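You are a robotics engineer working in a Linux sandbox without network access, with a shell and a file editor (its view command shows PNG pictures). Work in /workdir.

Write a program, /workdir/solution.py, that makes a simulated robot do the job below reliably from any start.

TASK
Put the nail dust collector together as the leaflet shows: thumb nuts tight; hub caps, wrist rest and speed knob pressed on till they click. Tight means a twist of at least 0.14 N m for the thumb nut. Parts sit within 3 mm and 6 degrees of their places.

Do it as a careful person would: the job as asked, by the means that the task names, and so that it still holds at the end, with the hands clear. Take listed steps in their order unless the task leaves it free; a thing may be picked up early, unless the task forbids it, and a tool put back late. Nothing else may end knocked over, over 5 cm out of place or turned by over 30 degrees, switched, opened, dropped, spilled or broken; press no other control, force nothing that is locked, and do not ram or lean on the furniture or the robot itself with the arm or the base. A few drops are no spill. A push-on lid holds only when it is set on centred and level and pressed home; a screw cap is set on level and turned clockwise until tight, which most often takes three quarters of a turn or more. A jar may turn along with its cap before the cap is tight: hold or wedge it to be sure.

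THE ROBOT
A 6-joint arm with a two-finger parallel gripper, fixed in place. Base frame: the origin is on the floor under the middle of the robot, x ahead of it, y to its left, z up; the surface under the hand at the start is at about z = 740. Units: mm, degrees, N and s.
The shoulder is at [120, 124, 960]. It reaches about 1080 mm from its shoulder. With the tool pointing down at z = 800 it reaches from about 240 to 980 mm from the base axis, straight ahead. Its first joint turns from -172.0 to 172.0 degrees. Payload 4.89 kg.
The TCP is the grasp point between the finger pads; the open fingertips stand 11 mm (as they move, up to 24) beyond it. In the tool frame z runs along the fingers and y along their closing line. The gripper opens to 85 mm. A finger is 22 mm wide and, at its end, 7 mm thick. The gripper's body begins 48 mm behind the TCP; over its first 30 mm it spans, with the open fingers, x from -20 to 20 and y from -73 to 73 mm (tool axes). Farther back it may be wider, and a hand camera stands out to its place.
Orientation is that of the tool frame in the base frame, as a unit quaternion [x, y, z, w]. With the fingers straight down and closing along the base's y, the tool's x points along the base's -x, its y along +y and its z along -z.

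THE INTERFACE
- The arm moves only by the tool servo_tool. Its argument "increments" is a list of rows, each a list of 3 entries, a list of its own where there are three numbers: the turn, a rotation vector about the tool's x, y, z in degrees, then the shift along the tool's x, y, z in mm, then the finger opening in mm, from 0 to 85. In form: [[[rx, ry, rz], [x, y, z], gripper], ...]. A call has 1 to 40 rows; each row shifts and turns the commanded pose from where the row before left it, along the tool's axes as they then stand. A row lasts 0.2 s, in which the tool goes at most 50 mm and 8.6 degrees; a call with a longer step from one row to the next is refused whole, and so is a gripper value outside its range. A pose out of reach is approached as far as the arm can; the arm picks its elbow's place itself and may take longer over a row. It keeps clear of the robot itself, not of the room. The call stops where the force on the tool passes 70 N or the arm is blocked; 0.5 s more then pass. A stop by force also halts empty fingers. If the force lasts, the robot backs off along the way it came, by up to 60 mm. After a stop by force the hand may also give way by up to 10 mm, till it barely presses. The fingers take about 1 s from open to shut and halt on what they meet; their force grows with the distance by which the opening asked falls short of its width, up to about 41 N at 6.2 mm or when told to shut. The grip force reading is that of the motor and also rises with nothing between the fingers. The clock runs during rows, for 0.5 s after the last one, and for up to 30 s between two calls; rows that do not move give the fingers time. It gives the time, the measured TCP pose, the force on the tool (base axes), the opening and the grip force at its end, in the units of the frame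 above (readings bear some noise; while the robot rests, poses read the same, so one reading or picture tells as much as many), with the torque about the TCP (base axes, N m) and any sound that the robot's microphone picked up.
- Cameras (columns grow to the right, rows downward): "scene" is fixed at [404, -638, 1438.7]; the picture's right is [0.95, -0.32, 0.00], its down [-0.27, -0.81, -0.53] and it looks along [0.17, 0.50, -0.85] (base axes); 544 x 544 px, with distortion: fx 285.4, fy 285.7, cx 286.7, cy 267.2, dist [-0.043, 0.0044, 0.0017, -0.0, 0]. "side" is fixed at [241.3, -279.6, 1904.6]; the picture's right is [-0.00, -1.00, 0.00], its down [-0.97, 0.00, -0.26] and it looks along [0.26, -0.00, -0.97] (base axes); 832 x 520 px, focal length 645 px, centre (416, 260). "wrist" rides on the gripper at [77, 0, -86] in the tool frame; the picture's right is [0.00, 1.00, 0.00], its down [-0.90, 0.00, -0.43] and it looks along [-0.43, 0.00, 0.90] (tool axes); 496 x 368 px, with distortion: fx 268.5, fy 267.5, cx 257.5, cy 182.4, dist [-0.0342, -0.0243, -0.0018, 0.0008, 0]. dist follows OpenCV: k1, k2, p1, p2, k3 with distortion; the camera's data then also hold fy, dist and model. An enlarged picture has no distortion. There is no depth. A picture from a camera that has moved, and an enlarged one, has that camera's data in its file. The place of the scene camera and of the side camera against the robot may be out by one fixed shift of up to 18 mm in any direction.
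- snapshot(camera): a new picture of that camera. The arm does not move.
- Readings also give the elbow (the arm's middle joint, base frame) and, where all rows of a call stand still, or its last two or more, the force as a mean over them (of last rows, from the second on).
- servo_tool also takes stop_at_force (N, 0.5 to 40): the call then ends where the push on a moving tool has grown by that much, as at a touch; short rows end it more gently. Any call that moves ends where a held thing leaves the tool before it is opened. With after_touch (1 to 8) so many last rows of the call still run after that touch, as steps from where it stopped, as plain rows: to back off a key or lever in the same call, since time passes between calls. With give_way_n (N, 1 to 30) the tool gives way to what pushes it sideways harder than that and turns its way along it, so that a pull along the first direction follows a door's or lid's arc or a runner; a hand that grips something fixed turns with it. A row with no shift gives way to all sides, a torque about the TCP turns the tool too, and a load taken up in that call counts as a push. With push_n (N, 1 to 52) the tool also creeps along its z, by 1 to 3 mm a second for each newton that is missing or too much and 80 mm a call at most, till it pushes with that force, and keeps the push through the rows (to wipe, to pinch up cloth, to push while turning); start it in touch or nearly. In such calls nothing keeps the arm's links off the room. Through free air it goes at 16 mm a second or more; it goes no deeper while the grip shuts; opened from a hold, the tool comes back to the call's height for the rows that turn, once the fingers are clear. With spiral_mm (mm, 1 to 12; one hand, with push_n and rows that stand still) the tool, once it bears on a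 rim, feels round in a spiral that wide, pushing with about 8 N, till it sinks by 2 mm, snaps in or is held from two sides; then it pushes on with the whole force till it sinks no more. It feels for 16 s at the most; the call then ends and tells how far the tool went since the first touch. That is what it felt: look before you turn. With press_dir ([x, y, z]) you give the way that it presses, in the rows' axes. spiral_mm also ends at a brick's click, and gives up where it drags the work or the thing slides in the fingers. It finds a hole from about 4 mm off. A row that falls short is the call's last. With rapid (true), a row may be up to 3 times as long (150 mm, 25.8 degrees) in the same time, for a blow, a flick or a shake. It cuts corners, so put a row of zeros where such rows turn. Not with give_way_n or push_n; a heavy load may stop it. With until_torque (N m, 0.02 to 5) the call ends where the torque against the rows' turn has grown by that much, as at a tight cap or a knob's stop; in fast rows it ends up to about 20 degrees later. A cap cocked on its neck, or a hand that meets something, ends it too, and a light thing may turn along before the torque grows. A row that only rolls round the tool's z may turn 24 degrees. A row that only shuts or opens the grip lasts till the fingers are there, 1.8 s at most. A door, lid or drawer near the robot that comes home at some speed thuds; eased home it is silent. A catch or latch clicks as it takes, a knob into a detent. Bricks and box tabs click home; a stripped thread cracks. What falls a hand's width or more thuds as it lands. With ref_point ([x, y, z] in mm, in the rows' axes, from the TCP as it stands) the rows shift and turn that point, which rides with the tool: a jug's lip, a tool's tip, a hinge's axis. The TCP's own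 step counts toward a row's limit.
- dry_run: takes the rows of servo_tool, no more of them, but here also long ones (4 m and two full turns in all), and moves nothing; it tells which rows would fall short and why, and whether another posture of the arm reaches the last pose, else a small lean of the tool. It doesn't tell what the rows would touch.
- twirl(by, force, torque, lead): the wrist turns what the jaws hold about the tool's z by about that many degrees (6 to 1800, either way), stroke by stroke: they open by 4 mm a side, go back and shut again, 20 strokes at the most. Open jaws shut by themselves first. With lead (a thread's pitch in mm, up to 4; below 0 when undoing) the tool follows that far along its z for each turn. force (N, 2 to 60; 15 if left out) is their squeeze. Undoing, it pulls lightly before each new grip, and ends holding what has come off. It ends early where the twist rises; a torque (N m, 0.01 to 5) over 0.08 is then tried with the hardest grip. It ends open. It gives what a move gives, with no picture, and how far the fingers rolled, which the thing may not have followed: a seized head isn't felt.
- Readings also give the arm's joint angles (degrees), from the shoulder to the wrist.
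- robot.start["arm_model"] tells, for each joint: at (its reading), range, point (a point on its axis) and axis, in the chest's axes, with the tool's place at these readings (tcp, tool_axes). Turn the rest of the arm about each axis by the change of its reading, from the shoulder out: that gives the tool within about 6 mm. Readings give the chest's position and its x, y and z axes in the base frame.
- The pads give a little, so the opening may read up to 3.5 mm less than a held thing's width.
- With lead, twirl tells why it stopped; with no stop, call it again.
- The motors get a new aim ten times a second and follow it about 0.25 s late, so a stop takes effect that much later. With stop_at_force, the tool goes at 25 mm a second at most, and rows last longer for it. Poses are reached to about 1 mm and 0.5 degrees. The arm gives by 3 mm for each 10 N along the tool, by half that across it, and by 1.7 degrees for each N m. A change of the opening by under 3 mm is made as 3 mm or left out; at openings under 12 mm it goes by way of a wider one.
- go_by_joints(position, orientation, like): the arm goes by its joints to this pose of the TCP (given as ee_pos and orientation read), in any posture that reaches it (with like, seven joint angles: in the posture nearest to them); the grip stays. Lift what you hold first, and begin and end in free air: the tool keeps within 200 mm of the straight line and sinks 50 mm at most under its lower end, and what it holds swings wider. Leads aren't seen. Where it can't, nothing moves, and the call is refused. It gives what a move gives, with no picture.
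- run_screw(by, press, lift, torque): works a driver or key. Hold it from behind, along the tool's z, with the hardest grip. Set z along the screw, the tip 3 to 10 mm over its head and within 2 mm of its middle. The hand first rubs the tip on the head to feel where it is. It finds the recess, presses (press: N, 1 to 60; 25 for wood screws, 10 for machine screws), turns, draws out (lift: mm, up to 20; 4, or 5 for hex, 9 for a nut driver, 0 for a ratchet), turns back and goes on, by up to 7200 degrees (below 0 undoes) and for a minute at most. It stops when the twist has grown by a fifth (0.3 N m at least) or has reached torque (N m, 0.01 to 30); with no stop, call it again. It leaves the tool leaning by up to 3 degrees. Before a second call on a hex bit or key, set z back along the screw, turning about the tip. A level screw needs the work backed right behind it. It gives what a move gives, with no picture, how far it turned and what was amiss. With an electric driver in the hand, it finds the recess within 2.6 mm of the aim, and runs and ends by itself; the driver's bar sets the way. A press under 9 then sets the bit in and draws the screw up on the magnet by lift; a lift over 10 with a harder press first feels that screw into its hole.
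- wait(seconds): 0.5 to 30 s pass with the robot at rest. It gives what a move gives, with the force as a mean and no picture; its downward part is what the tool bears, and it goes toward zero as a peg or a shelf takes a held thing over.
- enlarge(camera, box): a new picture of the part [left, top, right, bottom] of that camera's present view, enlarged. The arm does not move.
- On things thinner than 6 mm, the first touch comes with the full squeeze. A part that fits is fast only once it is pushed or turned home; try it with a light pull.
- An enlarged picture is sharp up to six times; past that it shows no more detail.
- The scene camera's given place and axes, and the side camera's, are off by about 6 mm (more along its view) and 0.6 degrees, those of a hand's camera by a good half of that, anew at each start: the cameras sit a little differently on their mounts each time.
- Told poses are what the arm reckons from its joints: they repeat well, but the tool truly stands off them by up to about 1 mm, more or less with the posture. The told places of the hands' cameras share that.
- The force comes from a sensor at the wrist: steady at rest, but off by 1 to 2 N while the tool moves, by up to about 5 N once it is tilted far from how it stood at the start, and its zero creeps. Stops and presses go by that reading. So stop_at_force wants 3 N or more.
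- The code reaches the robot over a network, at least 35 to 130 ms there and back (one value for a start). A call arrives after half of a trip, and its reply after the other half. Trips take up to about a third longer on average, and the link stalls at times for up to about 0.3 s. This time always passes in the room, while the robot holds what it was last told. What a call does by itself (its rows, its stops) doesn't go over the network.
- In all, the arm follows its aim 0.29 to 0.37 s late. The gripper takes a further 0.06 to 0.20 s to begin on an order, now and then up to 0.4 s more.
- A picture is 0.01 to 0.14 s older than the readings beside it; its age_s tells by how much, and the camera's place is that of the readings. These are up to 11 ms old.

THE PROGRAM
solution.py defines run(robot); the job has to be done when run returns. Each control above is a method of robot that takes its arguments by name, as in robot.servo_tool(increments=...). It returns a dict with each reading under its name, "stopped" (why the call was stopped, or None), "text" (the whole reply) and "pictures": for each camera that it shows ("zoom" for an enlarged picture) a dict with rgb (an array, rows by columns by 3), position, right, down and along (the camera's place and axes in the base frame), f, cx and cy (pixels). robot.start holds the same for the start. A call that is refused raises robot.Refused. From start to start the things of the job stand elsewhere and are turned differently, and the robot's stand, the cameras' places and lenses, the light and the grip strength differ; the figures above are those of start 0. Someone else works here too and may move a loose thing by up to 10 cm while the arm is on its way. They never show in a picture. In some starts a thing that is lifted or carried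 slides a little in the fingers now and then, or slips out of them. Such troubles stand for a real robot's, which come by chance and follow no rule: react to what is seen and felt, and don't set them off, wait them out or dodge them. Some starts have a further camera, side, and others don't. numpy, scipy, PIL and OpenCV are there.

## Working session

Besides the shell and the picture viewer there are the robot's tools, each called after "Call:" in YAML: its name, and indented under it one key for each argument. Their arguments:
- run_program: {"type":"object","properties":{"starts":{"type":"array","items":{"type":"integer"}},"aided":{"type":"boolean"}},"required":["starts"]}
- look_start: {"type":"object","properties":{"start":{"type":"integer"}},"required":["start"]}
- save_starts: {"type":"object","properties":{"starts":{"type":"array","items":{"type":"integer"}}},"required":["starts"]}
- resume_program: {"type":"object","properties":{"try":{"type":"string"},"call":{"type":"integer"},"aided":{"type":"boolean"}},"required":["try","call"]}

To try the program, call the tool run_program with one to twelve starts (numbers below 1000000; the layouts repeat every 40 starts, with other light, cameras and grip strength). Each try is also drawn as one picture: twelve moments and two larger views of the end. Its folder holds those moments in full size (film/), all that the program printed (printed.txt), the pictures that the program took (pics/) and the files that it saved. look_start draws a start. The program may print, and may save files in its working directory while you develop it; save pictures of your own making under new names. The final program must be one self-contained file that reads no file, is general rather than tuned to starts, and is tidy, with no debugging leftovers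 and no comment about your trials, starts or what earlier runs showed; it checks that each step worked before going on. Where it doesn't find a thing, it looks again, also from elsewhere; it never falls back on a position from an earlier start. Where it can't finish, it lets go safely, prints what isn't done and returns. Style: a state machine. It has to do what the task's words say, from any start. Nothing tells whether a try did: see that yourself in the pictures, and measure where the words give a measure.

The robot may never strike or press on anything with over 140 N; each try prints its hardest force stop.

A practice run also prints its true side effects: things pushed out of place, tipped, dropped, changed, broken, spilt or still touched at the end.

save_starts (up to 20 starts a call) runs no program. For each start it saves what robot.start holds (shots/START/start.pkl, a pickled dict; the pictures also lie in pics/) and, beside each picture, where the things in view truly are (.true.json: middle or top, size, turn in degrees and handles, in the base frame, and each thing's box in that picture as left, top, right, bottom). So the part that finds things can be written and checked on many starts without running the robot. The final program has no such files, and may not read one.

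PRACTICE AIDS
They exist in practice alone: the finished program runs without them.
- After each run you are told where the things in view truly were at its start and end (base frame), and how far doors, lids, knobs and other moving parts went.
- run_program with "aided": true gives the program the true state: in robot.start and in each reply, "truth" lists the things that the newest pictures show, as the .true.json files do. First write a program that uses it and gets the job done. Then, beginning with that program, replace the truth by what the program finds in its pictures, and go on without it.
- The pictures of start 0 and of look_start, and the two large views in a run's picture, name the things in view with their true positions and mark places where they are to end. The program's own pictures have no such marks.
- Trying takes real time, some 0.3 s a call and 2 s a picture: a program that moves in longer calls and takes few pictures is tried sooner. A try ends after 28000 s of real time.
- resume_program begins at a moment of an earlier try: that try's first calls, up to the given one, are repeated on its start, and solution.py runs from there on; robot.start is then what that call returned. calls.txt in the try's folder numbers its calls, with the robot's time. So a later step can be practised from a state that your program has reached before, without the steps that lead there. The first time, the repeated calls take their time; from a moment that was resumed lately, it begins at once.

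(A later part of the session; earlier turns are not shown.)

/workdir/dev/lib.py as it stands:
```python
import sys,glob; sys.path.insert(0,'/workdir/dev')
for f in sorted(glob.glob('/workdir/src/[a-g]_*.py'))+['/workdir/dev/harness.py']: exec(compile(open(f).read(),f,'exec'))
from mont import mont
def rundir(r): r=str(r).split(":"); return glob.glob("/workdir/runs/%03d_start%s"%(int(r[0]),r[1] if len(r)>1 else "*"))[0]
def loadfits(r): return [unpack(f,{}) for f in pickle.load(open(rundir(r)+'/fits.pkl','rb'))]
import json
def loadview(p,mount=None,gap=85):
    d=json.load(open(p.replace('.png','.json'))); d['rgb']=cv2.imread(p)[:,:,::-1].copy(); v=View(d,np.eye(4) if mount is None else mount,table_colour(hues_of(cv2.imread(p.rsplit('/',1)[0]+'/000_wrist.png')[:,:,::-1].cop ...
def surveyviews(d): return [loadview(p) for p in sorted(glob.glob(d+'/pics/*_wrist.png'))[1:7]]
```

```bash
cd /workdir; cat src/d_search.py src/e_arm.py
```

```text
# ---------------------------------------------------------------- seeing: finding things

def cover(view, things, grow):
    """A map of the pixels that these things take up, grown by some pixels."""
    mask = np.zeros(view.size[::-1], np.uint8)
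    for thing in things:
        for solid in thing.kind.solids:
            points = apply(thing.pose, solid.rim)
            local = apply(inv(view.pose), points)
            points = points[(local[:, 2] > 10) & (norm(local[:, :2], axis=1) < 3 * local[:, 2])]
            if len(points) > 2:
                cv2.fillConvexPoly(mask, cv2.convexHull(view.project(points).round().astype(np.int32)), 1)
    return cv2.dilate(mask, np.ones((2 * grow + 1, 2 * grow + 1), np.uint8))


def likeness(views, thing, others):
    """How well the pictures' colours agree with the thing where it should show (0 to 1), and how much of it shows."""
    points = apply(thing.pose, thing.kind.filling[0])
    agreed, shown = [], np.zeros(len(points), bool)
    for view in views:
        pixels, eye = view.project(points), view.pose[:3, 3]
        beyond, colours = cast([thing], eye, points)
        seen = view.shows(pixels) & (beyond < cast([*view.hiding, *others], eye, points)[0]) & (colours != "table")
        agreed += [view.shares[colour][y, x] for colour, (x, y) in zip(colours[seen], pixels[seen].round().astype(int))]
        shown |= seen
    return np.mean(agreed) if agreed else 0.0, shown.mean()


def is_taken(thing, known):
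    """Whether known things already take up the thing's place."""
    points = apply(thing.pose, thing.kind.filling[0])
    return any((other.distance(points) < 1).mean() > 0.3 for other in known)


def pattern(thing, rise):
    """Points in the thing whose colour shows from above, their colours, and a ring of points just outside it.

    The points are raised toward its surface by this much at most.
    """
    inside, colours = apply(thing.pose, thing.kind.filling[0]), thing.kind.filling[1]
    beyond, on_top = cast([thing], thing.place + 1e4 * UP, inside)
    inside[:, 2] += np.minimum(-beyond, rise)
    skin, top = thing.skin, thing.bottom + 130
    shown = np.flatnonzero(((on_top == colours) | (on_top == "hole")) & (inside[:, 2] < top))[:70]
    sides = ConvexHull(skin[:, :2]).equations
    depths = skin[:, :2] @ sides[:, :2].T + sides[:, 2]
    outer = np.random.default_rng(0).permutation(np.flatnonzero((depths.max(1) > -1.5) & (skin[:, 2] < top)))[:50]
    ring = skin[outer]
    ring[:, :2] += (5 + 0.07 * thing.kind.radius) * sides[depths[outer].argmax(1), :2]
    return inside[shown], colours[shown], ring


class Chart:
    """The colours that the views show over a patch of the table, level by level, where no known thing hides them."""

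    def __init__(self, views, known, middle, half, cell):
        self.views, self.known, self.cell = views, known, cell
        self.low = np.asarray(middle[:2]) - half
        self.grid = np.stack(np.meshgrid(*(np.arange(low, low + 2 * size, cell)
                                           for low, size in zip(self.low, np.broadcast_to(half, 2)))), axis=-1)
        self.clear = [1 - np.maximum(cover(view, known, 1), cover(view, view.hiding, 7)).astype(np.float32)
                      for view in views]
        self.pixels, self.levels = {}, {}

    def level(self, colour, z):
        """The share of this colour at this height; a guess where nothing shows."""
        if z not in self.pixels:
            points = np.column_stack([self.grid.reshape(-1, 2), np.full(self.grid[..., 0].size, z)])
            self.pixels[z] = [view.project(points).reshape(self.grid.shape).astype(np.float32) for view in self.views]
        if (colour, z) not in self.levels:
            share, weight = 0.02, 0.05
            for view, clear, pixels in zip(self.views, self.clear, self.pixels[z]):
                share = share + cv2.remap(view.shares[colour] * clear, pixels, None, cv2.INTER_LINEAR)
                weight = weight + cv2.remap(clear, pixels, None, cv2.INTER_LINEAR)
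            self.levels[colour, z] = share / weight
        return self.levels[colour, z]

    def mean(self, points, colours, yaw, step):
        """For each place on the chart: the mean share of the points' colours, with the points turned and set there."""
        cells = (apply(turn(z=yaw), points)[:, :2] / self.cell).round().astype(int)
        rows, columns = self.grid.shape[:2]
        total = np.zeros((rows, columns), np.float32)
        for (x, y), z, colour in zip(cells, points[:, 2], colours):
            level = self.level(colour, step * round(z / step))
            if abs(x) < columns and abs(y) < rows:
                total[max(0, -y):rows - max(0, y), max(0, -x):columns - max(0, x)] += \
                    level[max(0, y):rows + min(0, y), max(0, x):columns + min(0, x)]
        return total / len(points)

    def guesses(self, lying, count):
        """The likeliest poses of a thing that lies like this one, but elsewhere and turned."""
        kind = lying.kind
        inside, colours, ring = pattern(lying, 15)
        period = (kind.period if kind.period >= 90 else 1) if tilt_of(lying.pose) < 20 else 360
        first, last = (-60, 60) if kind is LEAFLET else (0, period)
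        step = max(6, round(kind.height / 10))
        best, yaws = np.zeros(self.grid.shape[:2], np.float32), np.zeros(self.grid.shape[:2])
        for yaw in np.arange(first, last, np.clip(500 / kind.radius, 3, 22.5)):
            if lying.bottom < TABLE_Z + 1:
                around = self.mean(ring, ["table"] * len(ring), yaw, step)
            else:
                around = 1 - self.mean(ring, [max(colours, key=list(colours).count)] * len(ring), yaw, step)
            score = self.mean(inside, colours, yaw, step) * (0.25 + 0.75 * around)
            yaws[score > best] = yaw
            best = np.maximum(best, score)
        found = []
        while len(found) < count and best.max() > 0.2:
            row, column = np.unravel_index(best.argmax(), best.shape)
            found.append((best[row, column], flat(*self.grid[row, column], 0, yaws[row, column]) @ lying.pose))
            best[norm(self.grid - self.grid[row, column], axis=2) < np.clip(0.8 * kind.radius, 16, 60)] = 0
        return found


class Block:
    """The colours of a kind of thing in a block of space, as far as the known things don't account for them.

    The colour "known" is the one that the known things and the table should show.
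    """

    ALIKE = {"white": ("white", "steel"), "steel": ("steel", "black"), "black": ("black", "hole", "steel"), "known": ()}

    def __init__(self, views, known, kind, low, high, cell):
        self.kind, self.low, self.cell = kind, np.asarray(low, float), cell
        self.grid = np.stack(np.meshgrid(*(np.arange(a, b, cell) for a, b in zip(low, high)), indexing="ij"), axis=-1)
        cells, self.colours = self.grid.reshape(-1, 3), [*sorted(set(kind.filling[1])), "known"]
        shares, weights = np.full((2, len(self.colours), len(cells)), [[[0.15]], [[1.0]]], np.float32)
        stand = [thing for thing in known if thing.kind in (LEAFLET, BEHIND_LEAFLET)]
        for view in views:
            depth, behind = view.render(known)
            depth[cover(view, [*view.hiding, *stand], 3)[::2, ::2] > 0] = 0
            pixels = view.project(cells)
            seen = np.flatnonzero(view.shows(pixels))
            x, y = pixels[seen].round().astype(int).T
            free = norm(cells[seen] - view.pose[:3, 3], axis=1) < depth[y // 2, x // 2] + cell
            rows, columns = np.ogrid[:view.size[1], :view.size[0]]
            expected = sum((behind == colour)[rows // 2, columns // 2] * share for colour, share in view.shares.items())
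            for share, weight, colour in zip(shares, weights, self.colours):
                telling = free & ~ndimage.binary_dilation(np.isin(behind, self.ALIKE.get(colour, colour)))[y // 2, x // 2]
                found = expected if colour == "known" else view.shares[colour] * (1 - 0.5 * expected)
                share[seen] += telling * found[y, x]
                weight[seen] += telling
        self.shares = (shares / weights).reshape(-1, *self.grid.shape[:3])
        floor = self.grid[:, :, 0]
        heights = TABLE_Z - cast([thing for thing in known if thing not in stand], floor.mean((0, 1)) + 1e5 * UP,
                                 floor.reshape(-1, 3) * (1, 1, 0) + TABLE_Z * UP)[0]
        self.roof = ndimage.maximum_filter(heights.reshape(floor.shape[:2]) + 3, 1 + 2 * math.ceil(kind.radius / cell))

    def rule_out(self, place):
        self.shares[:, norm(self.grid - place, axis=3) < 0.6 * self.kind.radius + 12] = 0

    def index(self, points):
        """The cells of the points, and whether they are in the block."""
        cells = ((points - self.low) / self.cell).round().astype(int)
        within = np.clip(cells, 0, np.array(self.grid.shape[:3]) - 1)
        return tuple(np.moveaxis(within, -1, 0)), (cells == within).all(-1)

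    def mean(self, points, colour, turns, places):
        """For each turn and place: the mean share of the colour at the points, with the points turned and set there."""
        cells, within = self.index(points @ turns.transpose(0, 2, 1) + places[:, None])
        return (self.shares[self.colours.index(colour)][cells] * within).mean(1)

    def guess(self, tilt):
        """The likeliest pose in which the thing is tipped by about this angle, and its score; by random search."""
        kind, random = self.kind, np.random.default_rng(0)
        lying = turn(x=tilt) @ shift(z=-kind.height / 2)
        lifted = shift(z=TABLE_Z + 100)
        inside, colours, ring = pattern(Thing(kind, lifted @ lying), 0)
        groups = {colour: inside[colours == colour] - lifted[:3, 3] for colour in sorted(set(colours))}
        weights = unit(np.array([len(points) ** 0.3 for points in groups.values()])) ** 2
        mass = np.prod([ndimage.uniform_filter(self.shares[self.colours.index(colour)], round(0.7 * kind.radius / self.cell))
                        .clip(0) ** weight for colour, weight in zip(groups, weights)], axis=0)
        mass = (mass * (self.grid[..., 2] < self.roof[..., None] + max(kind.height / 2, kind.radius))).ravel()
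        odds = np.maximum(mass.astype(float) - 0.3 * mass.max(), 1e-9) ** 4
        steps = np.column_stack([self.grid.reshape(-1, 3)[random.choice(len(mass), 6000, p=odds / odds.sum())],
                                 random.normal(0, 12, (6000, 2)), random.uniform(-180, 180, 6000)])
        for share in (1, 0.7, 0.5, 0.35, 0.25, 0.15, 0.1, 0):
            turns = (Rotation.from_rotvec(steps[:, 3:] * (0, 0, 1), degrees=True)
                     * Rotation.from_rotvec(steps[:, 3:] * (1, 1, 0), degrees=True)).as_matrix()
            lowest = (turns[:, 2] @ apply(lying, kind.corners).T).min(1)
            steps[:, 2] = np.clip(steps[:, 2] + lowest, TABLE_Z, self.roof[self.index(steps[:, :3])[0][:2]]) - lowest
            score = (np.prod([self.mean(points, colour, turns, steps[:, :3]) ** weight
                              for (colour, points), weight in zip(groups.items(), weights)], axis=0)
                     * (0.25 + self.mean(ring - lifted[:3, 3], "known", turns, steps[:, :3]))
                     * (1 - 0.1 * (norm(steps[:, 3:5], axis=1) / 45) ** 2))
            best = np.argsort(-score)[:50]
            pose = shift(*steps[best[0], :3])
            pose[:3, :3] = turns[best[0]]
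            noise = random.normal(0, share, (2000, 6)) * np.repeat([0.12 * kind.radius + self.cell, 10], 3)
            steps = np.repeat(steps[best], 40, axis=0) + noise * (np.arange(2000) % 40 > 0)[:, None]
        return score.max(), Thing(kind, pose @ lying)


def tilts(kind):
    """The ways in which a kind of thing may lie: upright, on its side and, unless it has a shaft, upside down."""
    return (0, 90) if kind is MOTOR else (0, 90, 180)


def settle(views, kind, middle, known):
    """Fits a thing that may lie in any way about this place; None if there is none."""
    half = norm(kind.high - kind.low) / 2 + 10
    block = Block(views, known, kind, np.maximum(middle - half, (-1e4, -1e4, TABLE_Z)), middle + half, half / 30)

    def refine(pose, play, swing):
        spread = (play, play, play, swing, swing, 26 if kind is ROTOR else min(swing, kind.period))
        thing, quality = fit(views, Thing(kind, pose), known, spread, pose @ shift(z=kind.height / 2))
        support = min(thing.bottom - TABLE_Z, *(min(other.distance(thing.skin).min(),
                                                    max(0, thing.distance(other.skin).min())) for other in known))
        colour = likeness(views, thing, known)[0]
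        merit = (quality - 0.25) * shown(views, thing, known) * colour ** 0.5 / (1 + (support / 8) ** 2)
        if kind.is_large:
            merit *= colour ** 2 * (0.7 if tilt_of(thing.pose) > 60 else 1)
        DEBUG.append((tilt_of(thing.pose), swing, quality, support, (merit, colour), thing))
        return merit, quality > 0.42 and colour > 0.3 and abs(support) < 12 and not is_taken(thing, known), thing

    def trials(tilt):
        """Poses to begin with. Colours tell little of a small thing's turn, or of a large one's height and tilt."""
        guess = block.guess(tilt)[1]
        middle, lying = guess.middle, shift(*-guess.middle) @ guess.pose
        if not kind.is_large:
            return [flat(*middle, yaw) @ lying for yaw in range(0, 360, 45 if tilt == 90 else 360)]
        level = turn(z=yaw_of(lying)) @ turn(x=tilt) @ shift(z=-kind.height / 2)
        poses = [shift(*middle - drop * UP) @ pose for pose in (lying, level)
                 for drop in ((0, 15) if tilt else range(-10, 41, 10))]
        return [pose for pose in poses if Thing(kind, pose).bottom > TABLE_Z - 8]

    found = []
    for tilt in tilts(kind):
        rough = sorted((refine(pose, 2 + half / 20, 10 if kind.is_large else 20) for pose in trials(tilt)),
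                       key=lambda entry: -entry[0])
        found += [refine(refine(thing.pose, 2 + half / 40, 6 if kind.is_large else 12)[2].pose, 1.5, 4)
                  for _, _, thing in rough[:2]]
    _, is_there, best = max(found, key=lambda entry: entry[0])
    if is_there and not best.is_on_table:
        for axis, sign, lift in itertools.product(np.eye(3)[:2], (1, -1), (5, -5) if kind.is_large else (0,)):
            pose = shift(*best.middle + lift * UP) @ turn(*best.pose[:3, :3] @ axis * 8 * sign) @ shift(*-best.middle)
            found.append(refine(refine(pose @ best.pose, 4, 6)[2].pose, 1.5, 4))
        _, is_there, best = max(found, key=lambda entry: entry[0])
    if best.is_upright:
        best.pose = flat(*best.middle[:2], TABLE_Z if best.is_on_table else best.place[2], yaw_of(best.pose))
    return best if is_there else None


DEBUG = []
# ---------------------------------------------------------------- the arm

def tip_length(gap):
    """How far the fingertips stand beyond the TCP; they swing on links as they close."""
    return math.sqrt(57.5 ** 2 - (gap / 2 - 5.5) ** 2) - 33


_hands = {}


def hand_kind(gap):
    """The gripper at this opening, in the tool frame."""
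    gap = round(gap)
    if gap not in _hands:
        tip, inner = tip_length(gap), gap / 2
        solids = [box((-20, 20), (-38, 38), (-90, -48), "hand")]
        for s in (1, -1):
            linkage = [(inner + 1, tip - 38), (inner + 14, tip - 35), (inner + 31, tip - 50),
                       (57 + gap / 5, -62), (57 + gap / 5, -80), (5, -80), (5, -65)]
            solids += [box((-11, 11), (s * inner, s * (inner + 7.5)), (tip - 38, tip), "hand"),
                       box((-7.5, 7.5), (s * (inner + 7), s * (inner + 14)), (tip - 38, tip - 8), "hand"),
                       Solid([(x, s * y, z) for x in (-19, 19) for y, z in linkage], "hand")]
        _hands[gap] = Kind("hand", solids, 360)
    return _hands[gap]


HAND_BALLS = np.array([(0, 0, -90, 42), (0, 0, -125, 42), (0, 0, -160, 42), (0, 0, -200, 44),
                       (82, 0, -98, 27), (55, 0, -112, 16), (-42, 0, -108, 28)], float)


class Kinematics:
    """The arm's posture for a tool pose, with the elbow up."""

    def __init__(self, model, chest):
        points, axes = np.array(model["point"]), np.array(model["axis"])
        across = axes[1]
        self.root = points[0] + chest
        self.upper, self.fore = (norm(np.cross(points[i + 1] - points[i], across)) for i in (2, 3))
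        self.side = (points[6] - points[0]) @ across
        self.link = abs((points[6] - points[5]) @ axes[5])
        self.hand = (model["tcp"] - points[5]) @ axes[6]
        self.limits = np.array(model["range"])[[0, 1, 3, 4, 5, 6]] + [(3, -3), (3, -3), (8, -8), (3, -3), (3, -3), (4, -4)]

    def polar(self, position):
        x, y = position[:2] - self.root[:2]
        return math.hypot(x, y), math.degrees(math.atan2(y, x))

    def solve(self, pose):
        """The joint angles, and balls (x, y, z, radius) that cover forearm and wrist; None if out of reach."""
        fingers = pose[:3, 2]
        wrist = pose[:3, 3] - self.hand * fingers
        radius, bearing = self.polar(wrist)
        if radius < 1.6 * self.side:
            return None
        swing = bearing - math.degrees(math.asin(self.side / radius))
        ahead, across = heading(swing), heading(swing + 90)
        link = unit(np.cross(fingers, across))
        bend = wrist - self.link * link - self.side * across
        out, up = (bend - self.root) @ ahead, (bend - self.root)[2]
        cosine = (out * out + up * up - self.upper ** 2 - self.fore ** 2) / (2 * self.upper * self.fore)
        if abs(cosine) > 1:
            return None
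        elbow = math.acos(cosine)
        lift = math.atan2(out, up) - math.atan2(self.fore * math.sin(elbow), self.upper + self.fore * cosine)
        roll = math.atan2(fingers @ np.cross(link, -pose[:3, 0]), link @ -pose[:3, 0])
        joints = np.r_[swing, np.degrees([lift, elbow, lift + elbow + math.atan2(link[2], link @ ahead),
                                          math.acos(fingers @ across), roll])]
        if (joints < self.limits[:, 0]).any() or (joints > self.limits[:, 1]).any():
            return None
        knee = self.root + self.upper * (math.sin(lift) * ahead + math.cos(lift) * UP)
        balls = [(*(bend + share * (knee - bend)), 46) for share in np.linspace(0, 0.8, 9)]
        balls += [(*(bend + aside * across), 50) for aside in (-30, 45, 90, 134, 165)]
        balls += [(*(wrist - back * link), 50) for back in (0, 50)]
        return joints, np.array(balls)


def lowest_of_hand(pose, gap):
    """The height of the hand's lowest point, with a margin under its bulky parts."""
    return min(apply(pose, hand_kind(gap).corners)[:, 2].min(),
               (apply(pose, HAND_BALLS[:, :3])[:, 2] - HAND_BALLS[:, 3]).min() - 8)


def clearance(pose, gap, balls, things, load=None):
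    """The least distance of hand, arm and load (a thing in the tool frame) from the things."""
    points = [apply(pose, hand_kind(gap).skin)]
    if load:
        points.append(apply(pose @ load.pose, load.kind.skin))
    points = np.vstack(points)
    centres = np.vstack([apply(pose, HAND_BALLS[:, :3]), balls[:, :3]])
    radii = np.r_[HAND_BALLS[:, 3], balls[:, 3]]
    least = min(30.0, (centres[:, 2] - radii).min() - TABLE_Z)
    lowest = points[:, 2].min()
    for thing in things:
        least = min(least, (thing.distance(centres) - radii).min())
        if lowest < thing.place[2] + thing.kind.height + 30 and norm(thing.place[:2] - pose[:2, 3]) < thing.kind.radius + 200:
            least = min(least, thing.distance(points).min())
    return least


class Trouble(Exception):
    """A step didn't work."""


class Slip(Trouble):
    """The fingers have lost their part."""


class Arm:
    """Moves the tool and keeps the newest readings.

    aim is the commanded pose, from which the rows count; load is the part in the hand, in the tool frame.
    """

    def __init__(self, robot):
        self.robot = robot
        self.kinematics = Kinematics(robot.start["arm_model"], np.array(robot.start["chest position"]))
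        self.opening, self.aim, self.load, self.heard = 85.0, np.eye(4), None, ""
        self.note(robot.start)

    @property
    def held(self):
        return Thing(self.load.kind, self.pose @ self.load.pose)

    @property
    def is_gripping(self):
        return self.gap > self.opening + (3.5 if self.opening else 2)

    @property
    def has_clicked(self):
        """Whether a part was heard to snap on, and not to pop off again."""
        return self.heard.rfind("snap") > self.heard.rfind("pop")

    def note(self, reply, trust=1.0):
        """Takes the readings; trust is how far the aim is moved to the pose that was reached."""
        self.reply = reply
        self.pose = shift(*reply["ee_pos"])
        self.pose[:3, :3] = Rotation.from_quat(reply["orientation"]).as_matrix()
        self.aim = self.aim @ nudge(trust * steps_of(inv(self.aim) @ self.pose))
        self.gap = reply["finger_gap"]
        self.heard += str(reply.get("heard", ""))
        return reply

    def still(self, count):
        return [[[0, 0, 0], [0, 0, 0], self.opening]] * count

    def send(self, rows, **options):
        """Runs the rows; returns why they stopped, or None."""
        for first in range(0, len(rows), 40):
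            some = rows[first:first + 40]
            reply = self.robot.servo_tool(increments=some, **options)
            for rotation, translation, _ in some:
                self.aim = self.aim @ nudge([*translation, *rotation])
            length = sum(norm(row[1]) for row in some)
            self.note(reply, 1.0 if reply["stopped"] or "push_n" in options else min(0.7, 0.25 + length / 800))
            if self.load and ("left the tool" in str(reply["stopped"]) or not self.is_gripping):
                raise Slip(f"the {self.load.kind.name} slipped out of the fingers")
            if reply["stopped"]:
                return reply["stopped"]
        return None

    def rows(self, poses):
        steps = [steps_of(inv(a) @ b) for a, b in zip([self.aim, *poses], poses)]
        return [[step[3:].tolist(), step[:3].tolist(), self.opening] for step in steps]

    def between(self, start, goal, stride):
        """Poses from start to goal. The tool turns the way round that the last joint allows."""
        ends = []
        for pose in (start, goal):
            axis = np.cross(-UP, pose[:3, 2])
            lean = unit(axis) * math.degrees(math.atan2(norm(axis), -pose[2, 2]))
            yaw = yaw_of(turn(*-lean) @ pose @ turn(y=180))
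            radius, bearing = self.kinematics.polar(pose[:3, 3] - self.kinematics.hand * pose[:3, 2])
            swing = bearing - math.degrees(math.asin(min(1, self.kinematics.side / radius)))
            ends.append(np.r_[pose[:3, 3], lean[:2], swing + wrap(yaw - swing)])
        change = ends[1] - ends[0]
        count = max(1, math.ceil(norm(change[:3]) / stride), math.ceil(norm(change[3:]) / (8 if norm(ends[0][3:5]) + norm(ends[1][3:5]) < 30 else 6)))
        return [shift(*v[:3]) @ turn(v[3], v[4]) @ turn(z=v[5]) @ turn(y=180)
                for v in np.linspace(*ends, count + 1)[1:]]

    def slide(self, goal, stride=10.0, rest=1, **options):
        """Goes straight to the goal; returns why it stopped short, or None."""
        return self.send(self.rows(self.between(self.aim, goal, stride)) + self.still(rest), **options)

    def set_fingers(self, opening):
        self.opening = min(85.0, float(opening))
        self.send(self.still(1))

    def push(self, force, **options):
        """Pushes along the fingers, then eases off, so that the arm isn't left under strain."""
        self.send(self.still(10), push_n=force, **options)
        self.send(self.still(6), push_n=4)

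    def twirl(self, angle):
        """Screws a nut down by this angle at most; returns how far it went and whether it is tight."""
        reply = self.note(self.robot.twirl(by=angle, force=20, torque=NUT_TORQUE, lead=NUT_PITCH))
        self.opening = self.gap
        return abs(reply["fingers rolled"]), "torque asked" in str(reply["stopped"])


class Eye:
    """Takes pictures with the hand camera."""

    def __init__(self, robot, arm):
        self.robot, self.arm, self.mount = robot, arm, np.eye(4)
        picture = robot.start["pictures"]["wrist"]
        self.lens = View(picture, self.mount, table_colour(hues_of(picture["rgb"])))

    def look(self, things=(), margin=0.0):
        """The whole picture, or the part of it that shows the things with a margin (mm) all round."""
        if things:
            lens = self.lens
            lens.told, lens.mount = self.arm.pose @ CAMERA, self.mount
            points = np.vstack([thing.skin + margin * heading(a) for thing in things for a in (0, 90, 180, 270)])
            pixels = np.clip(lens.project(points), 0, lens.size)
            low, high = pixels.min(0), pixels.max(0)
            size = lens.size * np.clip(((high - low + 8) / lens.size).max(), 1 / 6, 1)
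            corner = np.clip((low + high - size) / 2, 0, lens.size - size)
            reply = self.robot.enlarge(camera="wrist", box=[int(v) for v in (*corner, *(corner + size))])
        else:
            reply = self.robot.snapshot(camera="wrist")
        self.arm.heard += str(reply.get("heard", ""))
        hand = Thing(hand_kind(self.arm.gap), self.arm.pose)
        return View(reply["pictures"]["zoom" if things else "wrist"], self.mount, self.lens.table, [hand])
```

```bash
cd /workdir; cat src/c_vision.py; ls dev; cat tmp/chaos.py
```

```text
# ---------------------------------------------------------------- seeing: outlines

# Colours against the table's, on a log scale: (lightness, red over green, blue over green), and how much each varies.
COLOURS = {"table": ((-0.1, 0.01, -0.01), (0.3, 0.04, 0.035)),
           "white": ((0.12, 0.15, -0.125), (0.3, 0.035, 0.035)),
           "steel": ((-0.35, 0.13, -0.11), (0.25, 0.04, 0.04)),
           "black": ((-1.1, 0.08, -0.05), (0.28, 0.07, 0.07)),
           "hole": ((-1.7, 0.1, -0.06), (0.2, 0.07, 0.07)),
           "hand": ((-1.3, 0.12, -0.1), (0.3, 0.05, 0.05)),
           "teal": ((-0.5, -0.65, -0.06), (0.35, 0.22, 0.06)),
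           "red": ((-0.48, 0.87, -0.16), (0.3, 0.2, 0.08)),
           "gold": ((-0.35, 0.27, -0.57), (0.4, 0.08, 0.12)),
           "plum": ((-0.54, 0.53, 0.11), (0.25, 0.1, 0.06)),
           "copper": ((-0.35, 0.32, -0.17), (0.25, 0.1, 0.07)),
           "paper": ((-0.48, 0.19, -0.27), (0.25, 0.035, 0.04))}
HUES = np.array([[1 / 3, 1 / 3, 1 / 3], [1, -1, 0], [0, -1, 1]], np.float32)
EDGE_INSET = 0.34
CAMERA = shift(76.5, 0, -86.4) @ turn(y=-25.5) @ turn(z=90)


def tones(logs):
    """Log colours on a scale on which a change of hue counts for more than shade does."""
    return logs - 0.55 * logs.mean(-1, keepdims=True)


LIT = {name: tones(inv(HUES) @ middle) for name, (middle, _) in COLOURS.items()}
SHADED = dict(LIT, white=LIT["white"] - 0.2, steel=LIT["steel"] + 0.25)


def blurred(rgb, width):
    return cv2.GaussianBlur(rgb.astype(np.float32), (0, 0), width) + 12


def sample(image, pixels):
    """The image's values at a grid of pixels."""
    return cv2.remap(image, pixels.astype(np.float32), None, cv2.INTER_LINEAR, borderMode=cv2.BORDER_REPLICATE)


def hues_of(rgb):
    return np.log(blurred(rgb, 0.8)) @ HUES.T


def table_colour(hues, guess=None):
    """The colour of the table, which serves as the white balance. It is the bluest of the large surfaces."""
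    hues = hues.reshape(-1, 3)
    lit = hues[hues[:, 0] > 4.3]
    if guess is None:
        order = np.argsort(lit[:, 1] - lit[:, 2])
        guess = np.median(lit[order[:len(order) // 4]], axis=0)
    table = lit[norm(lit[:, 1:] - guess[1:], axis=1) < 0.06]
    return np.median(table, axis=0) if len(table) > 0.03 * len(hues) else guess


class View:
    """A picture of the hand camera.

    mount corrects the told place of the camera, table is the table's colour, and hiding lists what is in the way.
    """

    def __init__(self, picture, mount, table, hiding=()):
        self.rgb, self.mount, self.table, self.hiding = picture["rgb"], mount, table, list(hiding)
        self.size = np.array(self.rgb.shape[1::-1])
        self.focus = np.array([picture["f"], picture.get("fy", picture["f"])])
        self.centre = np.array([picture["cx"], picture["cy"]]) - 0.5
        self.warp = np.array(picture["dist"], float) if "dist" in picture else None
        self.told = shift(*picture["position"])
        self.told[:3, :3] = Rotation.from_matrix(
            np.column_stack([picture["right"], picture["down"], picture["along"]])).as_matrix()

    @property
    def pose(self):
        return self.told @ self.mount

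    @cached_property
    def tones(self):
        """The log scale is taken as straight about each pixel's surroundings, so that it doesn't shift edges."""
        around = blurred(self.rgb, 3.5)
        return tones(np.log(around) + blurred(self.rgb, 0.7) / around - 1)

    @cached_property
    def shares(self):
        """For each colour, a map of how surely each pixel has it."""
        hues = hues_of(self.rgb)
        hues -= table_colour(hues, self.table)
        odds = {name: (1 + (((hues - middle) / spread) ** 2).sum(2) / 6) ** -4.5
                for name, (middle, spread) in COLOURS.items() if name not in ("hole", "hand")}
        total = sum(odds.values()) + 0.003
        shares = {name: (odd / total).astype(np.float32) for name, odd in odds.items()}
        white, steel, black = shares["white"], shares["steel"], shares["black"]
        return dict(shares, white=white + 0.8 * steel, steel=steel + white + 0.5 * black,
                    black=black + 0.3 * steel, hole=black + 0.3 * steel)

    def project(self, points):
        local = apply(inv(self.pose), points)
        x, y = (local[:, :2] / np.maximum(local[:, 2:], 1.0)).T
        if self.warp is not None:
            k1, k2, p1, p2, k3 = self.warp
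            r2 = np.minimum(x * x + y * y, 1.6)
            radial = 1 + r2 * (k1 + r2 * (k2 + r2 * k3))
            x, y = (x * radial + 2 * p1 * x * y + p2 * (r2 + 2 * x * x),
                    y * radial + 2 * p2 * x * y + p1 * (r2 + 2 * y * y))
        return np.column_stack([x, y]) * self.focus + self.centre

    def shows(self, pixels):
        return ((pixels > 3) & (pixels < self.size - 4)).all(1)

    def render(self, things):
        """Maps at half the picture's size: how far off the nearest thing is, and its colour."""
        pixels = np.stack(np.meshgrid(*(np.arange(0.5, size + 0.5, 2) for size in self.size)), axis=-1)
        ideal = cv2.undistortPoints((pixels.reshape(-1, 2) - self.centre) / self.focus, np.eye(3), self.warp)[:, 0]
        rays = unit(np.column_stack([ideal, np.ones(len(ideal))]))
        return [values.reshape(pixels.shape[:2])
                for values in cast([*self.hiding, *things], self.pose[:3, 3], apply(self.pose, rays))]


def cast(things, eye, points):
    """What the rays from the eye through the points meet first: how far beyond the point (mm), and its colour."""
    rays, depth = unit(points - eye), norm(points - eye, axis=1)
    first = (TABLE_Z - 1 - eye[2]) / np.minimum(rays[:, 2], -1e-6)
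    colour = np.full(len(points), "table", object)
    for thing in things:
        origin, local = apply(inv(thing.pose), eye), rays @ thing.pose[:3, :3]
        for solid in thing.kind.solids:
            middle = (solid.low + solid.high) / 2 - origin
            near = np.flatnonzero(middle @ middle - (local @ middle) ** 2 < norm(solid.high - solid.low) ** 2 / 4)
            if len(near):
                slope = local[near] @ solid.planes[:, :3].T
                at = -(solid.planes[:, :3] @ origin + solid.planes[:, 3]) / np.where(slope == 0, 1e-9, slope)
                enter, leave = np.where(slope < 0, at, -1e9).max(1), np.where(slope >= 0, at, 1e9).min(1)
                hit = (0 < enter) & (enter < leave) & (enter < first[near])
                first[near[hit]], colour[near[hit]] = enter[hit], solid.colour
    return first - depth, colour


class Outline:
    """The edges of a thing that should show in a view, and how strongly the picture has an edge near each.

    reach (mm) is how far to either side is searched.
    """

    def __init__(self, view, thing, others, reach):
        self.view = view
        eye = view.pose[:3, 3]
        points, along, outward, own = self._silhouettes(thing)
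        pixel = norm(points - eye, axis=1, keepdims=True) / view.focus[0]
        scene = [thing, *view.hiding, *others]
        beyond, inner = cast(scene, eye, points - 1.2 * pixel * outward)
        outer = cast(scene, eye, points + 1.5 * pixel * outward)[1]
        keep = (view.shows(view.project(points)) & (inner == own) & (outer != own) & (outer != "hand")
                & (cast(scene, eye, points)[0] > -0.8))
        self.points, self.pixel = points[keep], pixel[keep, 0]
        self.count = len(self.points)
        if self.count:
            self.own, self.outer = own[keep], outer[keep]
            self._probe(along[keep], outward[keep], max(2.5, reach / np.median(self.pixel)))

    def _silhouettes(self, thing):
        eye, found = self.view.pose[:3, 3], [(np.zeros((0, 3)),) * 3 + (np.zeros(0, object),)]
        for solid in thing.kind.solids:
            corners = apply(thing.pose, solid.points)
            local = apply(inv(self.view.pose), corners)
            if not solid.sharp or local[:, 2].min() < 5:
                continue
            pixels = (local[:, :2] / local[:, 2:] * self.view.focus).astype(np.float32)
            start = cv2.convexHull(pixels, returnPoints=False)[:, 0]
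            end = np.roll(start, -1)
            lengths = norm(pixels[end] - pixels[start], axis=1)
            run = np.r_[0, np.cumsum(lengths)]
            at = np.linspace(0, run[-1], int(np.clip(run[-1] / 5, 10, 500)), endpoint=False) + 0.01
            side = np.searchsorted(run, at) - 1
            chord = corners[end[side]] - corners[start[side]]
            points = corners[start[side]] + chord * ((at - run[side]) / lengths[side])[:, None]
            outward = unit(np.cross(chord, points - eye))
            outward *= np.sign(((points - corners.mean(0)) * outward).sum(1))[:, None]
            found.append((points, unit(chord), outward, np.full(len(points), solid.colour, object)))
        return [np.concatenate(column) for column in zip(*found)]

    def _probe(self, along, outward, reach):
        view = self.view
        pixels = view.project(self.points)
        tangent = unit(view.project(self.points + 0.1 * along) - pixels)
        normal = tangent[:, ::-1] * (1, -1)
        normal *= np.sign(((view.project(self.points + 0.1 * outward) - pixels) * normal).sum(1))[:, None]
        self.gradient = np.column_stack([((view.project(self.points + 0.1 * axis) - pixels) * normal).sum(1) / 0.1
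                                         for axis in np.eye(3)])
        offsets = np.arange(-2 * math.ceil(reach) - 2, 2 * math.ceil(reach) + 3) / 2
        grid = (pixels - EDGE_INSET * normal)[:, None] + offsets[:, None] * normal[:, None]
        profile = sum(sample(view.tones, grid + aside * tangent[:, None]) for aside in (-1.2, 0, 1.2)) / 3
        contrasts = unit(np.array([[tone[a] - tone[b] for tone in (LIT, SHADED)] for a, b in zip(self.outer, self.own)]))
        self.offsets, self.grid = offsets[1:-1], grid[:, 1:-1]
        self.strength = ((profile[:, 2:] - profile[:, :-2]) @ contrasts.transpose(0, 2, 1) * (1, 0.6)).max(2)

    @cached_property
    def evidence(self):
        """Like strength, from 0 to 1; an edge counts for less unless the right colours lie on its two sides."""
        sides = np.zeros(self.strength.shape, np.float32)
        for colours, sign in ((self.outer, 1), (self.own, -1)):
            for colour in set(colours):
                sides[colours == colour] += sign * sample(self.view.shares[colour], self.grid[colours == colour])
        step = cv2.filter2D(sides, -1, np.array([[-0.2] * 5 + [0] * 3 + [0.2] * 5]), borderType=cv2.BORDER_REPLICATE)
        return (np.tanh(np.maximum(self.strength, 0) / 0.1) * (0.15 + 0.85 * np.clip(step, 0, 1))).astype(np.float32)

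    def jacobian(self, frame):
        """Pixels of edge travel for each mm and degree that the thing moves in this frame."""
        lever = np.cross(self.points - frame[:3, 3], self.gradient)
        return np.hstack([self.gradient @ frame[:3, :3], np.radians(lever @ frame[:3, :3])])

    def edges(self):
        """For each point: how far off the picture's edge is (pixels), and whether there is one."""
        left, middle, right = self.strength[:, :-2], self.strength[:, 1:-1], self.strength[:, 2:]
        peaks = np.where((middle >= left) & (middle >= right), middle, 0)
        best = np.argmax(peaks * np.exp(-0.8 * (self.offsets[1:-1] / self.offsets[-1]) ** 2), axis=1)
        a, b, c, peak = (values[np.arange(self.count), best] for values in (left, middle, right, peaks))
        between = np.clip(0.5 * (a - c) / np.minimum(a - 2 * b + c, -1e-6), -0.5, 0.5)
        return self.offsets[best + 1] + 0.5 * between, peak > 0.025

    def support(self, travel, slack):
        """The edge strength met by each column of edge travels, allowing for some pixels of slack."""
        width = 2 * int(2 * slack) + 1
        strength = np.pad(cv2.blur(cv2.dilate(self.evidence, np.ones((1, width))), (width, 1)), ((0, 0), (1, 1)))
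        column = np.clip(((travel - self.offsets[0]) * 2 + 1.5).astype(int), 0, strength.shape[1] - 1)
        return np.take_along_axis(strength, column, axis=1).sum(0)

    def matched(self):
        offset, found = self.edges()
        return (found & (abs(offset) < 0.9 + 0.2 / self.pixel)).sum()

    def equations(self, jacobian, step, slack):
        """Robust normal equations for a step; points along one edge share their errors, so they weigh little."""
        offset, found = self.edges()
        noise = np.hypot(0.4, 0.12 / self.pixel)
        miss = (offset - jacobian @ step) / np.maximum(1.5 * noise, slack / self.pixel)
        weighted = jacobian.T * (found / (1 + miss ** 2) ** 2 / noise ** 2 * min(1, 40 / self.count))
        return weighted @ jacobian, weighted @ offset


def search_step(outlines, frame, spread):
    """The step within the spread that lays the outlines on the most edges, by narrowing random search."""
    random = np.random.default_rng(0)
    jacobians = [outline.jacobian(frame) for outline in outlines]
    travel = np.median(np.concatenate([norm(jacobian * spread, axis=1) for jacobian in jacobians]))
    steps = random.uniform(-1, 1, (3000, 6)) * spread
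    for share in (0.14, 0.06, 0.025):
        score = sum(o.support(j @ steps.T, share * travel) for o, j in zip(outlines, jacobians))
        score *= 1 - 0.04 * ((steps / np.maximum(spread, 1e-6)) ** 2).sum(1)
        best = steps[np.argsort(-score)[:20]]
        steps = np.repeat(best, 60, axis=0) + random.normal(0, 0.6 * share, (1200, 6)) * spread
    return best[0]


def fit(views, thing, others, spread, frame=None):
    """Lays the thing's outline on the pictures.

    spread: how far it may be off, along and about the axes of the frame (its own, if none is given).
    Returns the fitted thing, and the share of its outline that was found.
    """
    spread = np.asarray(spread, float)
    frame = thing.pose if frame is None else frame
    offset = inv(frame) @ thing.pose
    prior = np.diag(1 / np.maximum(spread, 1e-3) ** 2)
    wide = spread[:3].max() + np.radians(spread[3:].max()) * thing.kind.radius
    total = np.zeros(6)
    for reach in (wide, 1.5, 0.8, 0.6) if wide > 1.5 else (wide, 0.8, 0.6):
        thing = Thing(thing.kind, frame @ nudge(total) @ offset)
        outlines = [o for o in (Outline(view, thing, others, reach) for view in views) if o.count]
        count = sum(outline.count for outline in outlines)
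        if count < 12:
            return thing, 0.0
        moved = frame @ shift(*total[:3])
        if reach > 1.5:
            total = search_step(outlines, moved, spread)
            continue
        step, jacobians = np.zeros(6), [outline.jacobian(moved) for outline in outlines]
        for slack in (reach / 2, reach / 4, 0):
            sums = [o.equations(j, step, slack) for o, j in zip(outlines, jacobians)]
            step = np.linalg.solve(prior + sum(s[0] for s in sums), sum(s[1] for s in sums) - prior @ total)
        total = total + step
    return Thing(thing.kind, frame @ nudge(total) @ offset), sum(outline.matched() for outline in outlines) / count


def refit(views, thing, others, spreads, frame=None):
    """Like fit, with ever wider spreads; what a wider one finds counts only if it is plainly better."""
    best, quality = thing, -1.0
    for spread in spreads:
        if quality < 0.85:
            found, better = fit(views, thing, others, spread, frame)
            if better > quality + 0.1:
                best, quality = found, better
    return best, quality


def shown(views, thing, others):
    """How many points of the thing's outline the views should show."""
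    return sum(Outline(view, thing, others, 0).count for view in views)


def calibrate(views, thing, others):
    """Fits the camera's mount and the thing's pose to views of the thing from all sides."""
    prior = np.diag(1 / np.array([4, 4, 8, 0.6, 0.6, 0.6, 20, 20, 0.5, 1e-3, 1e-3, 20]) ** 2)
    pose, total = thing.pose, np.zeros(12)
    for reach in (8, 6, 4, 2.5, 1.5, 0.8, 0.6):
        outlines = [o for o in (Outline(view, thing, others, reach) for view in views) if o.count]
        jacobians = [np.hstack([-o.jacobian(o.view.pose), o.jacobian(thing.pose)]) for o in outlines]
        step = np.zeros(12)
        for slack in (reach, reach / 2, reach / 4):
            sums = [o.equations(j, step, slack) for o, j in zip(outlines, jacobians)]
            step = np.linalg.solve(prior + sum(s[0] for s in sums), sum(s[1] for s in sums) - prior @ total)
        total += step
        thing = Thing(thing.kind, pose @ nudge(total[6:]))
        for view in views:
            view.mount = nudge(total[:6])
    return nudge(total[:6]), thing, sum(o.matched() for o in outlines) / max(1, sum(o.count for o in outlines))


bias.py
devrun.py
dims.py
ed.py
eng0.py
evalfit.py
exp1.py
exp2.py
exp3.py
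exp4.py
explib.py
harness.py
lib.py
meas.py
mock.py
mont.py
moves.py
odd.py
refit.py
short.py
showfits.py
showsettle.py
surveys.py
t_find.py
t_settle.py
truth.py

import random
C=dict(plan={},fails=0,order=[],rng=None)
def say(job,kind,note):
    print('CHAOS',note,kind.name)
def do_drop(job,mode):
    arm,seat,rng=job.arm,job.seat,C['rng']; kind=arm.load.kind
    target=job.pilot.best_setting(job.scene.on_base(seat).pose,arm.load,job.grasp.width,seat.hover); job.setting=inv(job.scene.base.pose)@target
    gap=max(14,job.grasp.width+8)
    if mode in('side','flip'):
        tool=job.pilot.free_spot(arm.held,arm.pose,job.grasp.width); p=(tool@arm.load.pose)[:3,3]; b=arm.kinematics.polar(p)[1]
        goals=[hand_down(p+UP*(kind.radius*(kind is not REST)+h),b+y,78) if kind is not REST else hand_down(p+UP*(h+30),b+y,0)@turn(x=78) for h in (35,60,90,130) for y in (0,30,-30,60,-60,90,-90,180)]
        goal=next((g for g in goals if job.pilot.room(g,job.scene.things(),gap,arm.load)>15),None)
        if goal is None: return do_drop(job,'late')
        job.pilot.travel(goal)
        held=arm.held; arm.load=None; arm.set_fingers(gap+20); arm.slide(arm.pose@shift(z=-25)); arm.load=Thing(kind,inv(arm.pose)@held.pose); raise Slip('tumbled')
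    send=arm.send
    def cut(rows,**o):
        k=int(len(rows)*(rng.uniform(.2,.9) if mode=='carry' else rng.uniform(.6,.9))); rows=rows[:k]+[[r[0],r[1],gap] for r in rows[k:k+4]]; load=arm.load; arm.load=None; arm.opening=gap
        send(rows); arm.load=load
    arm.send=cut
    try: job.pilot.travel(job.tool_at(seat.hover))
    finally: del arm.send
    raise Slip('dropped')
_carry=Job.carry; _inv=Job.inventory; _recover=Job.recover; _grasp=Pilot.best_grasp; _pick=Job.pick; _book=Job.book; _search=Job.search
def inventory(s):
    r=_inv(s); S=s.scene.empty; C['rng']=rng=random.Random(int(abs(s.scene.base.place[0]*1000))); plan=PLAN(rng)
    C['order']=list(S); s.scene.empty=[S[i] for i,m in plan]; C['plan']={id(S[i]):m for i,m in plan}; print('PLAN',plan); s.patience=5000
    for kind in PARTS:
        n=sum(x.kind is kind for x in s.scene.empty)
        C.setdefault('idle',[]).extend([p for p in s.scene.loose if p.kind is kind][n:])
    s.scene.loose=[p for p in s.scene.loose if p not in C['idle']]
    things=s.scene.things; s.scene.things=lambda but=None:things(but)+C['idle']
    return r
def carry(s):
    mode=C['plan'].pop(id(s.seat),None)
    if not mode: return _carry(s)
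    say(s,s.arm.load.kind,mode)
    if mode=='base':
        rng=C['rng']; s.scene.base.pose=shift(*70*heading(rng.uniform(90,270)))@s.scene.base.pose@turn(z=rng.uniform(-15,15)); return _carry(s)
    do_drop(s,mode)
def best_grasp(s,part,suits=lambda *a:True):
    if s.scene.empty and C['plan'].get(id(s.scene.empty[0]))=='flip' and part.kind is s.scene.empty[0].kind and part.is_on_table:
        things=s.scene.things(but=part)
        for lean in (38,30):
            for g in ranked([g for g in s.grasps(part,lean,18) if g.pose[2,0]<0],lambda g:s.rate(g,things)): return g
    return _grasp(s,part,suits)
def pick(s):
    print('   grasp lean %d width %d open %d flaw %.1f hand lean %.0f'%(s.grasp.lean,s.grasp.width,s.grasp.opening,s.grasp.flaw,180-tilt_of(s.grasp.pose)))
    r=_pick(s)
    return s.carry if C['plan'].get(id(s.seat))=='flip' and s.arm.load.kind is s.seat.kind else r
def book(s,views):
    r=_book(s,views)
    if r: C['fails']=0; s.slack=[x for x in s.slack if x.kind is not NUT]
    return r
def search(s):
    C['fails']+=1
    if C['fails']>6:
        kind=s.seat.kind; print('CHAOS SKIP',kind.name); C['fails']=0; i=C['order'].index(s.seat); s.setting=s.whereabouts=None
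        gone=[C['order'][j] for j in {0:(0,2,4),1:(1,3,5),2:(2,4),3:(3,5),6:range(6,13),7:range(7,13),8:range(8,13)}.get(i,(i,))]
        s.scene.empty=[x for x in s.scene.empty if x not in gone]
        for k in PARTS:
            n=sum(x.kind is k for x in s.scene.empty); idle=sorted([p for p in s.scene.loose if p.kind is k],key=lambda p:not p.is_on_table)[n:]; C['idle']+=idle; s.scene.loose=[p for p in s.scene.loose if p not in idle]
        return s.choose
    return _search(s)
Job.inventory=inventory; Job.carry=carry; Job.pick=pick; Job.book=book; Job.search=search; Pilot.best_grasp=best_grasp; Job.RUN_DOWN=200
_save=save_state
def save_state(job):
    t=vars(job.scene).pop('things',None); r=_save(job)
    if t: job.scene.things=t
    return r
_pack=pack
def pack(x): return None if callable(x) else _pack(x)
```

```bash
cd /workdir; cat tmp/dbg.py; cat dev/harness.py | head -150; ls runs/023_start20
```

```text
exec(open('/workdir/dev/lib.py').read())
def jobat(r,call,state):
    P=pickle.load(open(rundir(r)+'/points.pkl','rb')); k=min([k for k in P if k[1]==state],key=lambda k:abs(k[0]-call)); b=P[k]; print(k)
    class R:
        start=dict(b['start'],**b['readings'])
        class Refused(Exception): pass
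    job=Job(R); load_state(job,b['state']); return job


# ================= development harness (not part of the final program)
import pickle, base64, zlib, time, traceback
NAMES={'dust collector base':'BASE','fan motor':'MOTOR','fan rotor':'ROTOR','fan duct':'DUCT','pleated filter':'FILTER','grille':'GRILLE','hub cap':'CAP','thumb nut':'NUT','wrist rest':'REST','speed knob':'KNOB'}
def truth_things(T):
    return [Thing(globals()[NAMES[t['name']]],flat(t['centre'][0],t['centre'][1],t['foot_top_z'][0],t['yaw'])) for t in T if t['name'] in NAMES]
KINDS={k.name:k for k in list(globals().values()) if isinstance(k,Kind)}
def _kind(name,gap=None): return KINDS[name] if name!='hand' else hand_kind(gap)
def fmt(p): return '(%.1f %.1f %.1f yaw %.1f tilt %.1f)'%(*p[:3,3],yaw_of(p),tilt_of(p))
def pack(x):
    """objects -> plain data"""
    if isinstance(x,Kind): return ('K',x.name,next((g for g,k in _hands.items() if k is x),None))
    if isinstance(x,(Thing,Seat,Grasp,View)): return ('O',type(x).__name__,id(x),{k:pack(v) for k,v in vars(x).items() if k not in('tones','shares','clear')})
    if isinstance(x,(list,tuple)): return [pack(v) for v in x]
    if isinstance(x,dict): return {k:pack(v) for k,v in x.items()}
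    return x
def unpack(x,memo):
    if isinstance(x,tuple) and x and isinstance(x[0],str) and x[0]=='K': return _kind(x[1],x[2])
    if isinstance(x,tuple) and x and isinstance(x[0],str) and x[0]=='O':
        if x[2] not in memo:
            o=object.__new__(globals()[x[1]]); memo[x[2]]=o; o.__dict__.update({k:unpack(v,memo) for k,v in x[3].items()})
            if x[1]=='View' and 'table' not in vars(o): o.table=table_colour(hues_of(o.rgb))
            if x[1]=='View' and 'hand' in vars(o): o.hiding=[Thing(o.hand.kind,o.told@inv(CAMERA))]
        return memo[x[2]]
    if isinstance(x,list): return [unpack(v,memo) for v in x]
    if isinstance(x,dict): return {k:unpack(v,memo) for k,v in x.items()}
    return x
def overlay(view,thing,others,scale=1):
    im=cv2.resize(view.rgb,None,fx=scale,fy=scale,interpolation=cv2.INTER_CUBIC).copy()
    o=Outline(view,thing,others,0.6)
    if o.count:
        off,found=o.edges(); ok=found&(abs(off)<0.9+0.2/o.pixel)
        for p,k in zip(view.project(o.points),ok): cv2.circle(im,tuple(int(round(a)) for a in (p+.5)*scale-.5),1,(255,255,0) if k else (255,0,255),-1)
    return im
class Spy:
    def __init__(s,robot,n=0):
        s._r=robot; s.start=robot.start; s.Refused=robot.Refused; s.n=n; s.truth=robot.start.get('truth',[]); s.seen=list(s.truth); s.verbose=False; s.history=[]; s.job=None
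    def __getattr__(s,name):
        def call(**kw):
            r=getattr(s._r,name)(**kw); s.n+=1
            if r.get('pictures') and 'truth' in r: s.truth=r['truth']; s.seen+=r['truth']; s.history.append((s.n,r['truth']))
            opts={k:v for k,v in kw.items() if k not in('increments','camera','box')}
            if 'ee_pos' in r and (opts or r['stopped'] or r.get('heard') or s.verbose):
                extra={k:v for k,v in r.items() if k not in STD and 'joints allow' not in k and not k.startswith('stopped')}
                j=s.job
                if j and j.arm.load and j.scene.empty:
                    P=shift(*r['ee_pos']); P[:3,:3]=Rotation.from_quat(r['orientation']).as_matrix(); extra['h']=round(float((P@j.arm.load.pose)[2,3]-TABLE_Z-j.seat.pose[2,3]),1)
                print('   #%d %s %s z=%.1f F=%s T=%s gap=%.1f stop=%s %s'%(s.n,name,opts,r['ee_pos'][2],list(map(float,r['contact_force'])),list(map(float,r['torque'])),r['finger_gap'],(r['stopped'] or '').split('; the commanded')[0].replace('the force on the tool changed by as much as was asked','TOUCH').replace('stopped in ',''),extra))
                if name=='twirl' and s.verbose: s.text=r['text']; print('      TEXT',' | '.join(l for l in r['text'].split('\n') if l.split(':')[0] not in STD and not l.startswith('truth'))[:500])
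            return r
        return call
STD={'time','ee_pos','orientation','contact_force','torque','finger_gap','grip_force','joint angles','elbow','chest position','chest axes','stopped','text','pictures','truth','mean force'}
FITS=[]; SPY=[None]; QUIET=('survey','inventory','search','find_base'); SETTLES=[]
_fit=fit
def logged_fit(views,thing,others,spread,frame=None):
    t0=time.time(); t,q=_fit(views,thing,others,spread,frame); spy=SPY[0]
    c=[x for x in spy.truth if NAMES.get(x['name']) and globals()[NAMES[x['name']]] is t.kind]; tr=''
    if c:
        mid=apply(t.pose,(0,0,t.kind.height/2)); x=min(c,key=lambda x:norm(mid-x['centre'])); tr='err %s yaw %.1f truetilt %s'%((mid-x['centre']).round(1),wrap(yaw_of(t.pose)-x['yaw'],t.kind.period) if t.kind.period else 0,x['tilt'])
    if SPY[1] not in QUIET: print('   fit%d %s %s q=%.2f moved %s %s %.2fs'%(len(FITS),t.kind.name,fmt(t.pose),q,steps_of(inv(thing.pose)@t.pose).round(1),tr,time.time()-t0))
    if SPY[1] not in QUIET: FITS.append(pack(dict(views=list(views),thing=thing,others=list(others),spread=spread,frame=frame,result=t,q=q,truth=spy.truth,call=spy.n,state=SPY[1] if len(SPY)>1 else '')))
    return t,q
def save_state(job):
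    return pack(dict(job={k:v for k,v in vars(job).items() if k not in('arm','scene','eye','pilot','scout','robot','views')},scene=dict(vars(job.scene)),mount=job.eye.mount,load=job.arm.load,opening=job.arm.opening,aim=job.arm.aim))
def load_state(job,d):
    d=unpack(d,{}); vars(job).update(d['job']); vars(job.scene).update(d['scene']); job.eye.mount=d['mount']; job.arm.load=d['load']; job.arm.opening=d['opening']; job.arm.aim=d['aim']

def nearest_truth(T,kind,p):
    c=[x for x in T if NAMES.get(x['name']) and globals()[NAMES[x['name']]] is kind]
    return min(c,key=lambda x:norm(np.subtract(x['centre'],p))) if c else None
_settle=settle
def logged_settle(views,kind,middle,known):
    DEBUG.clear(); t0=time.time(); r=_settle(views,kind,middle,known); spy=SPY[0]
    T=[x for n,h in spy.history[-len(views):] for x in h] if views else []; x=nearest_truth(T,kind,middle)
    print('   settle%d %s n=%d at %s ->'%(len(SETTLES),kind.name,len(views),middle.round()),'tilt %.0f z %.0f'%(tilt_of(r.pose),r.bottom-TABLE_Z) if r else None,
          'true tilt %s err %s'%(x['tilt'],((r.middle if r else middle)-x['centre']).round(1)) if x else 'no truth',' '.join('%d:%.2f/%.2f'%(d[0],d[2],d[4][1]) for d in sorted([d for d in DEBUG if d[1]==4],key=lambda d:-d[4][0])[:3]),'%.0fs'%(time.time()-t0))
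    SETTLES.append(pack(dict(views=list(views),kind=kind,middle=middle,known=known,truth=x,result=r,call=spy.n)))
    return r
calls.txt
film
film.png
fits.pkl
history.pkl
log.txt
pics
points.pkl
printed.txt
searches.pkl
settles.pkl
solution.py
```

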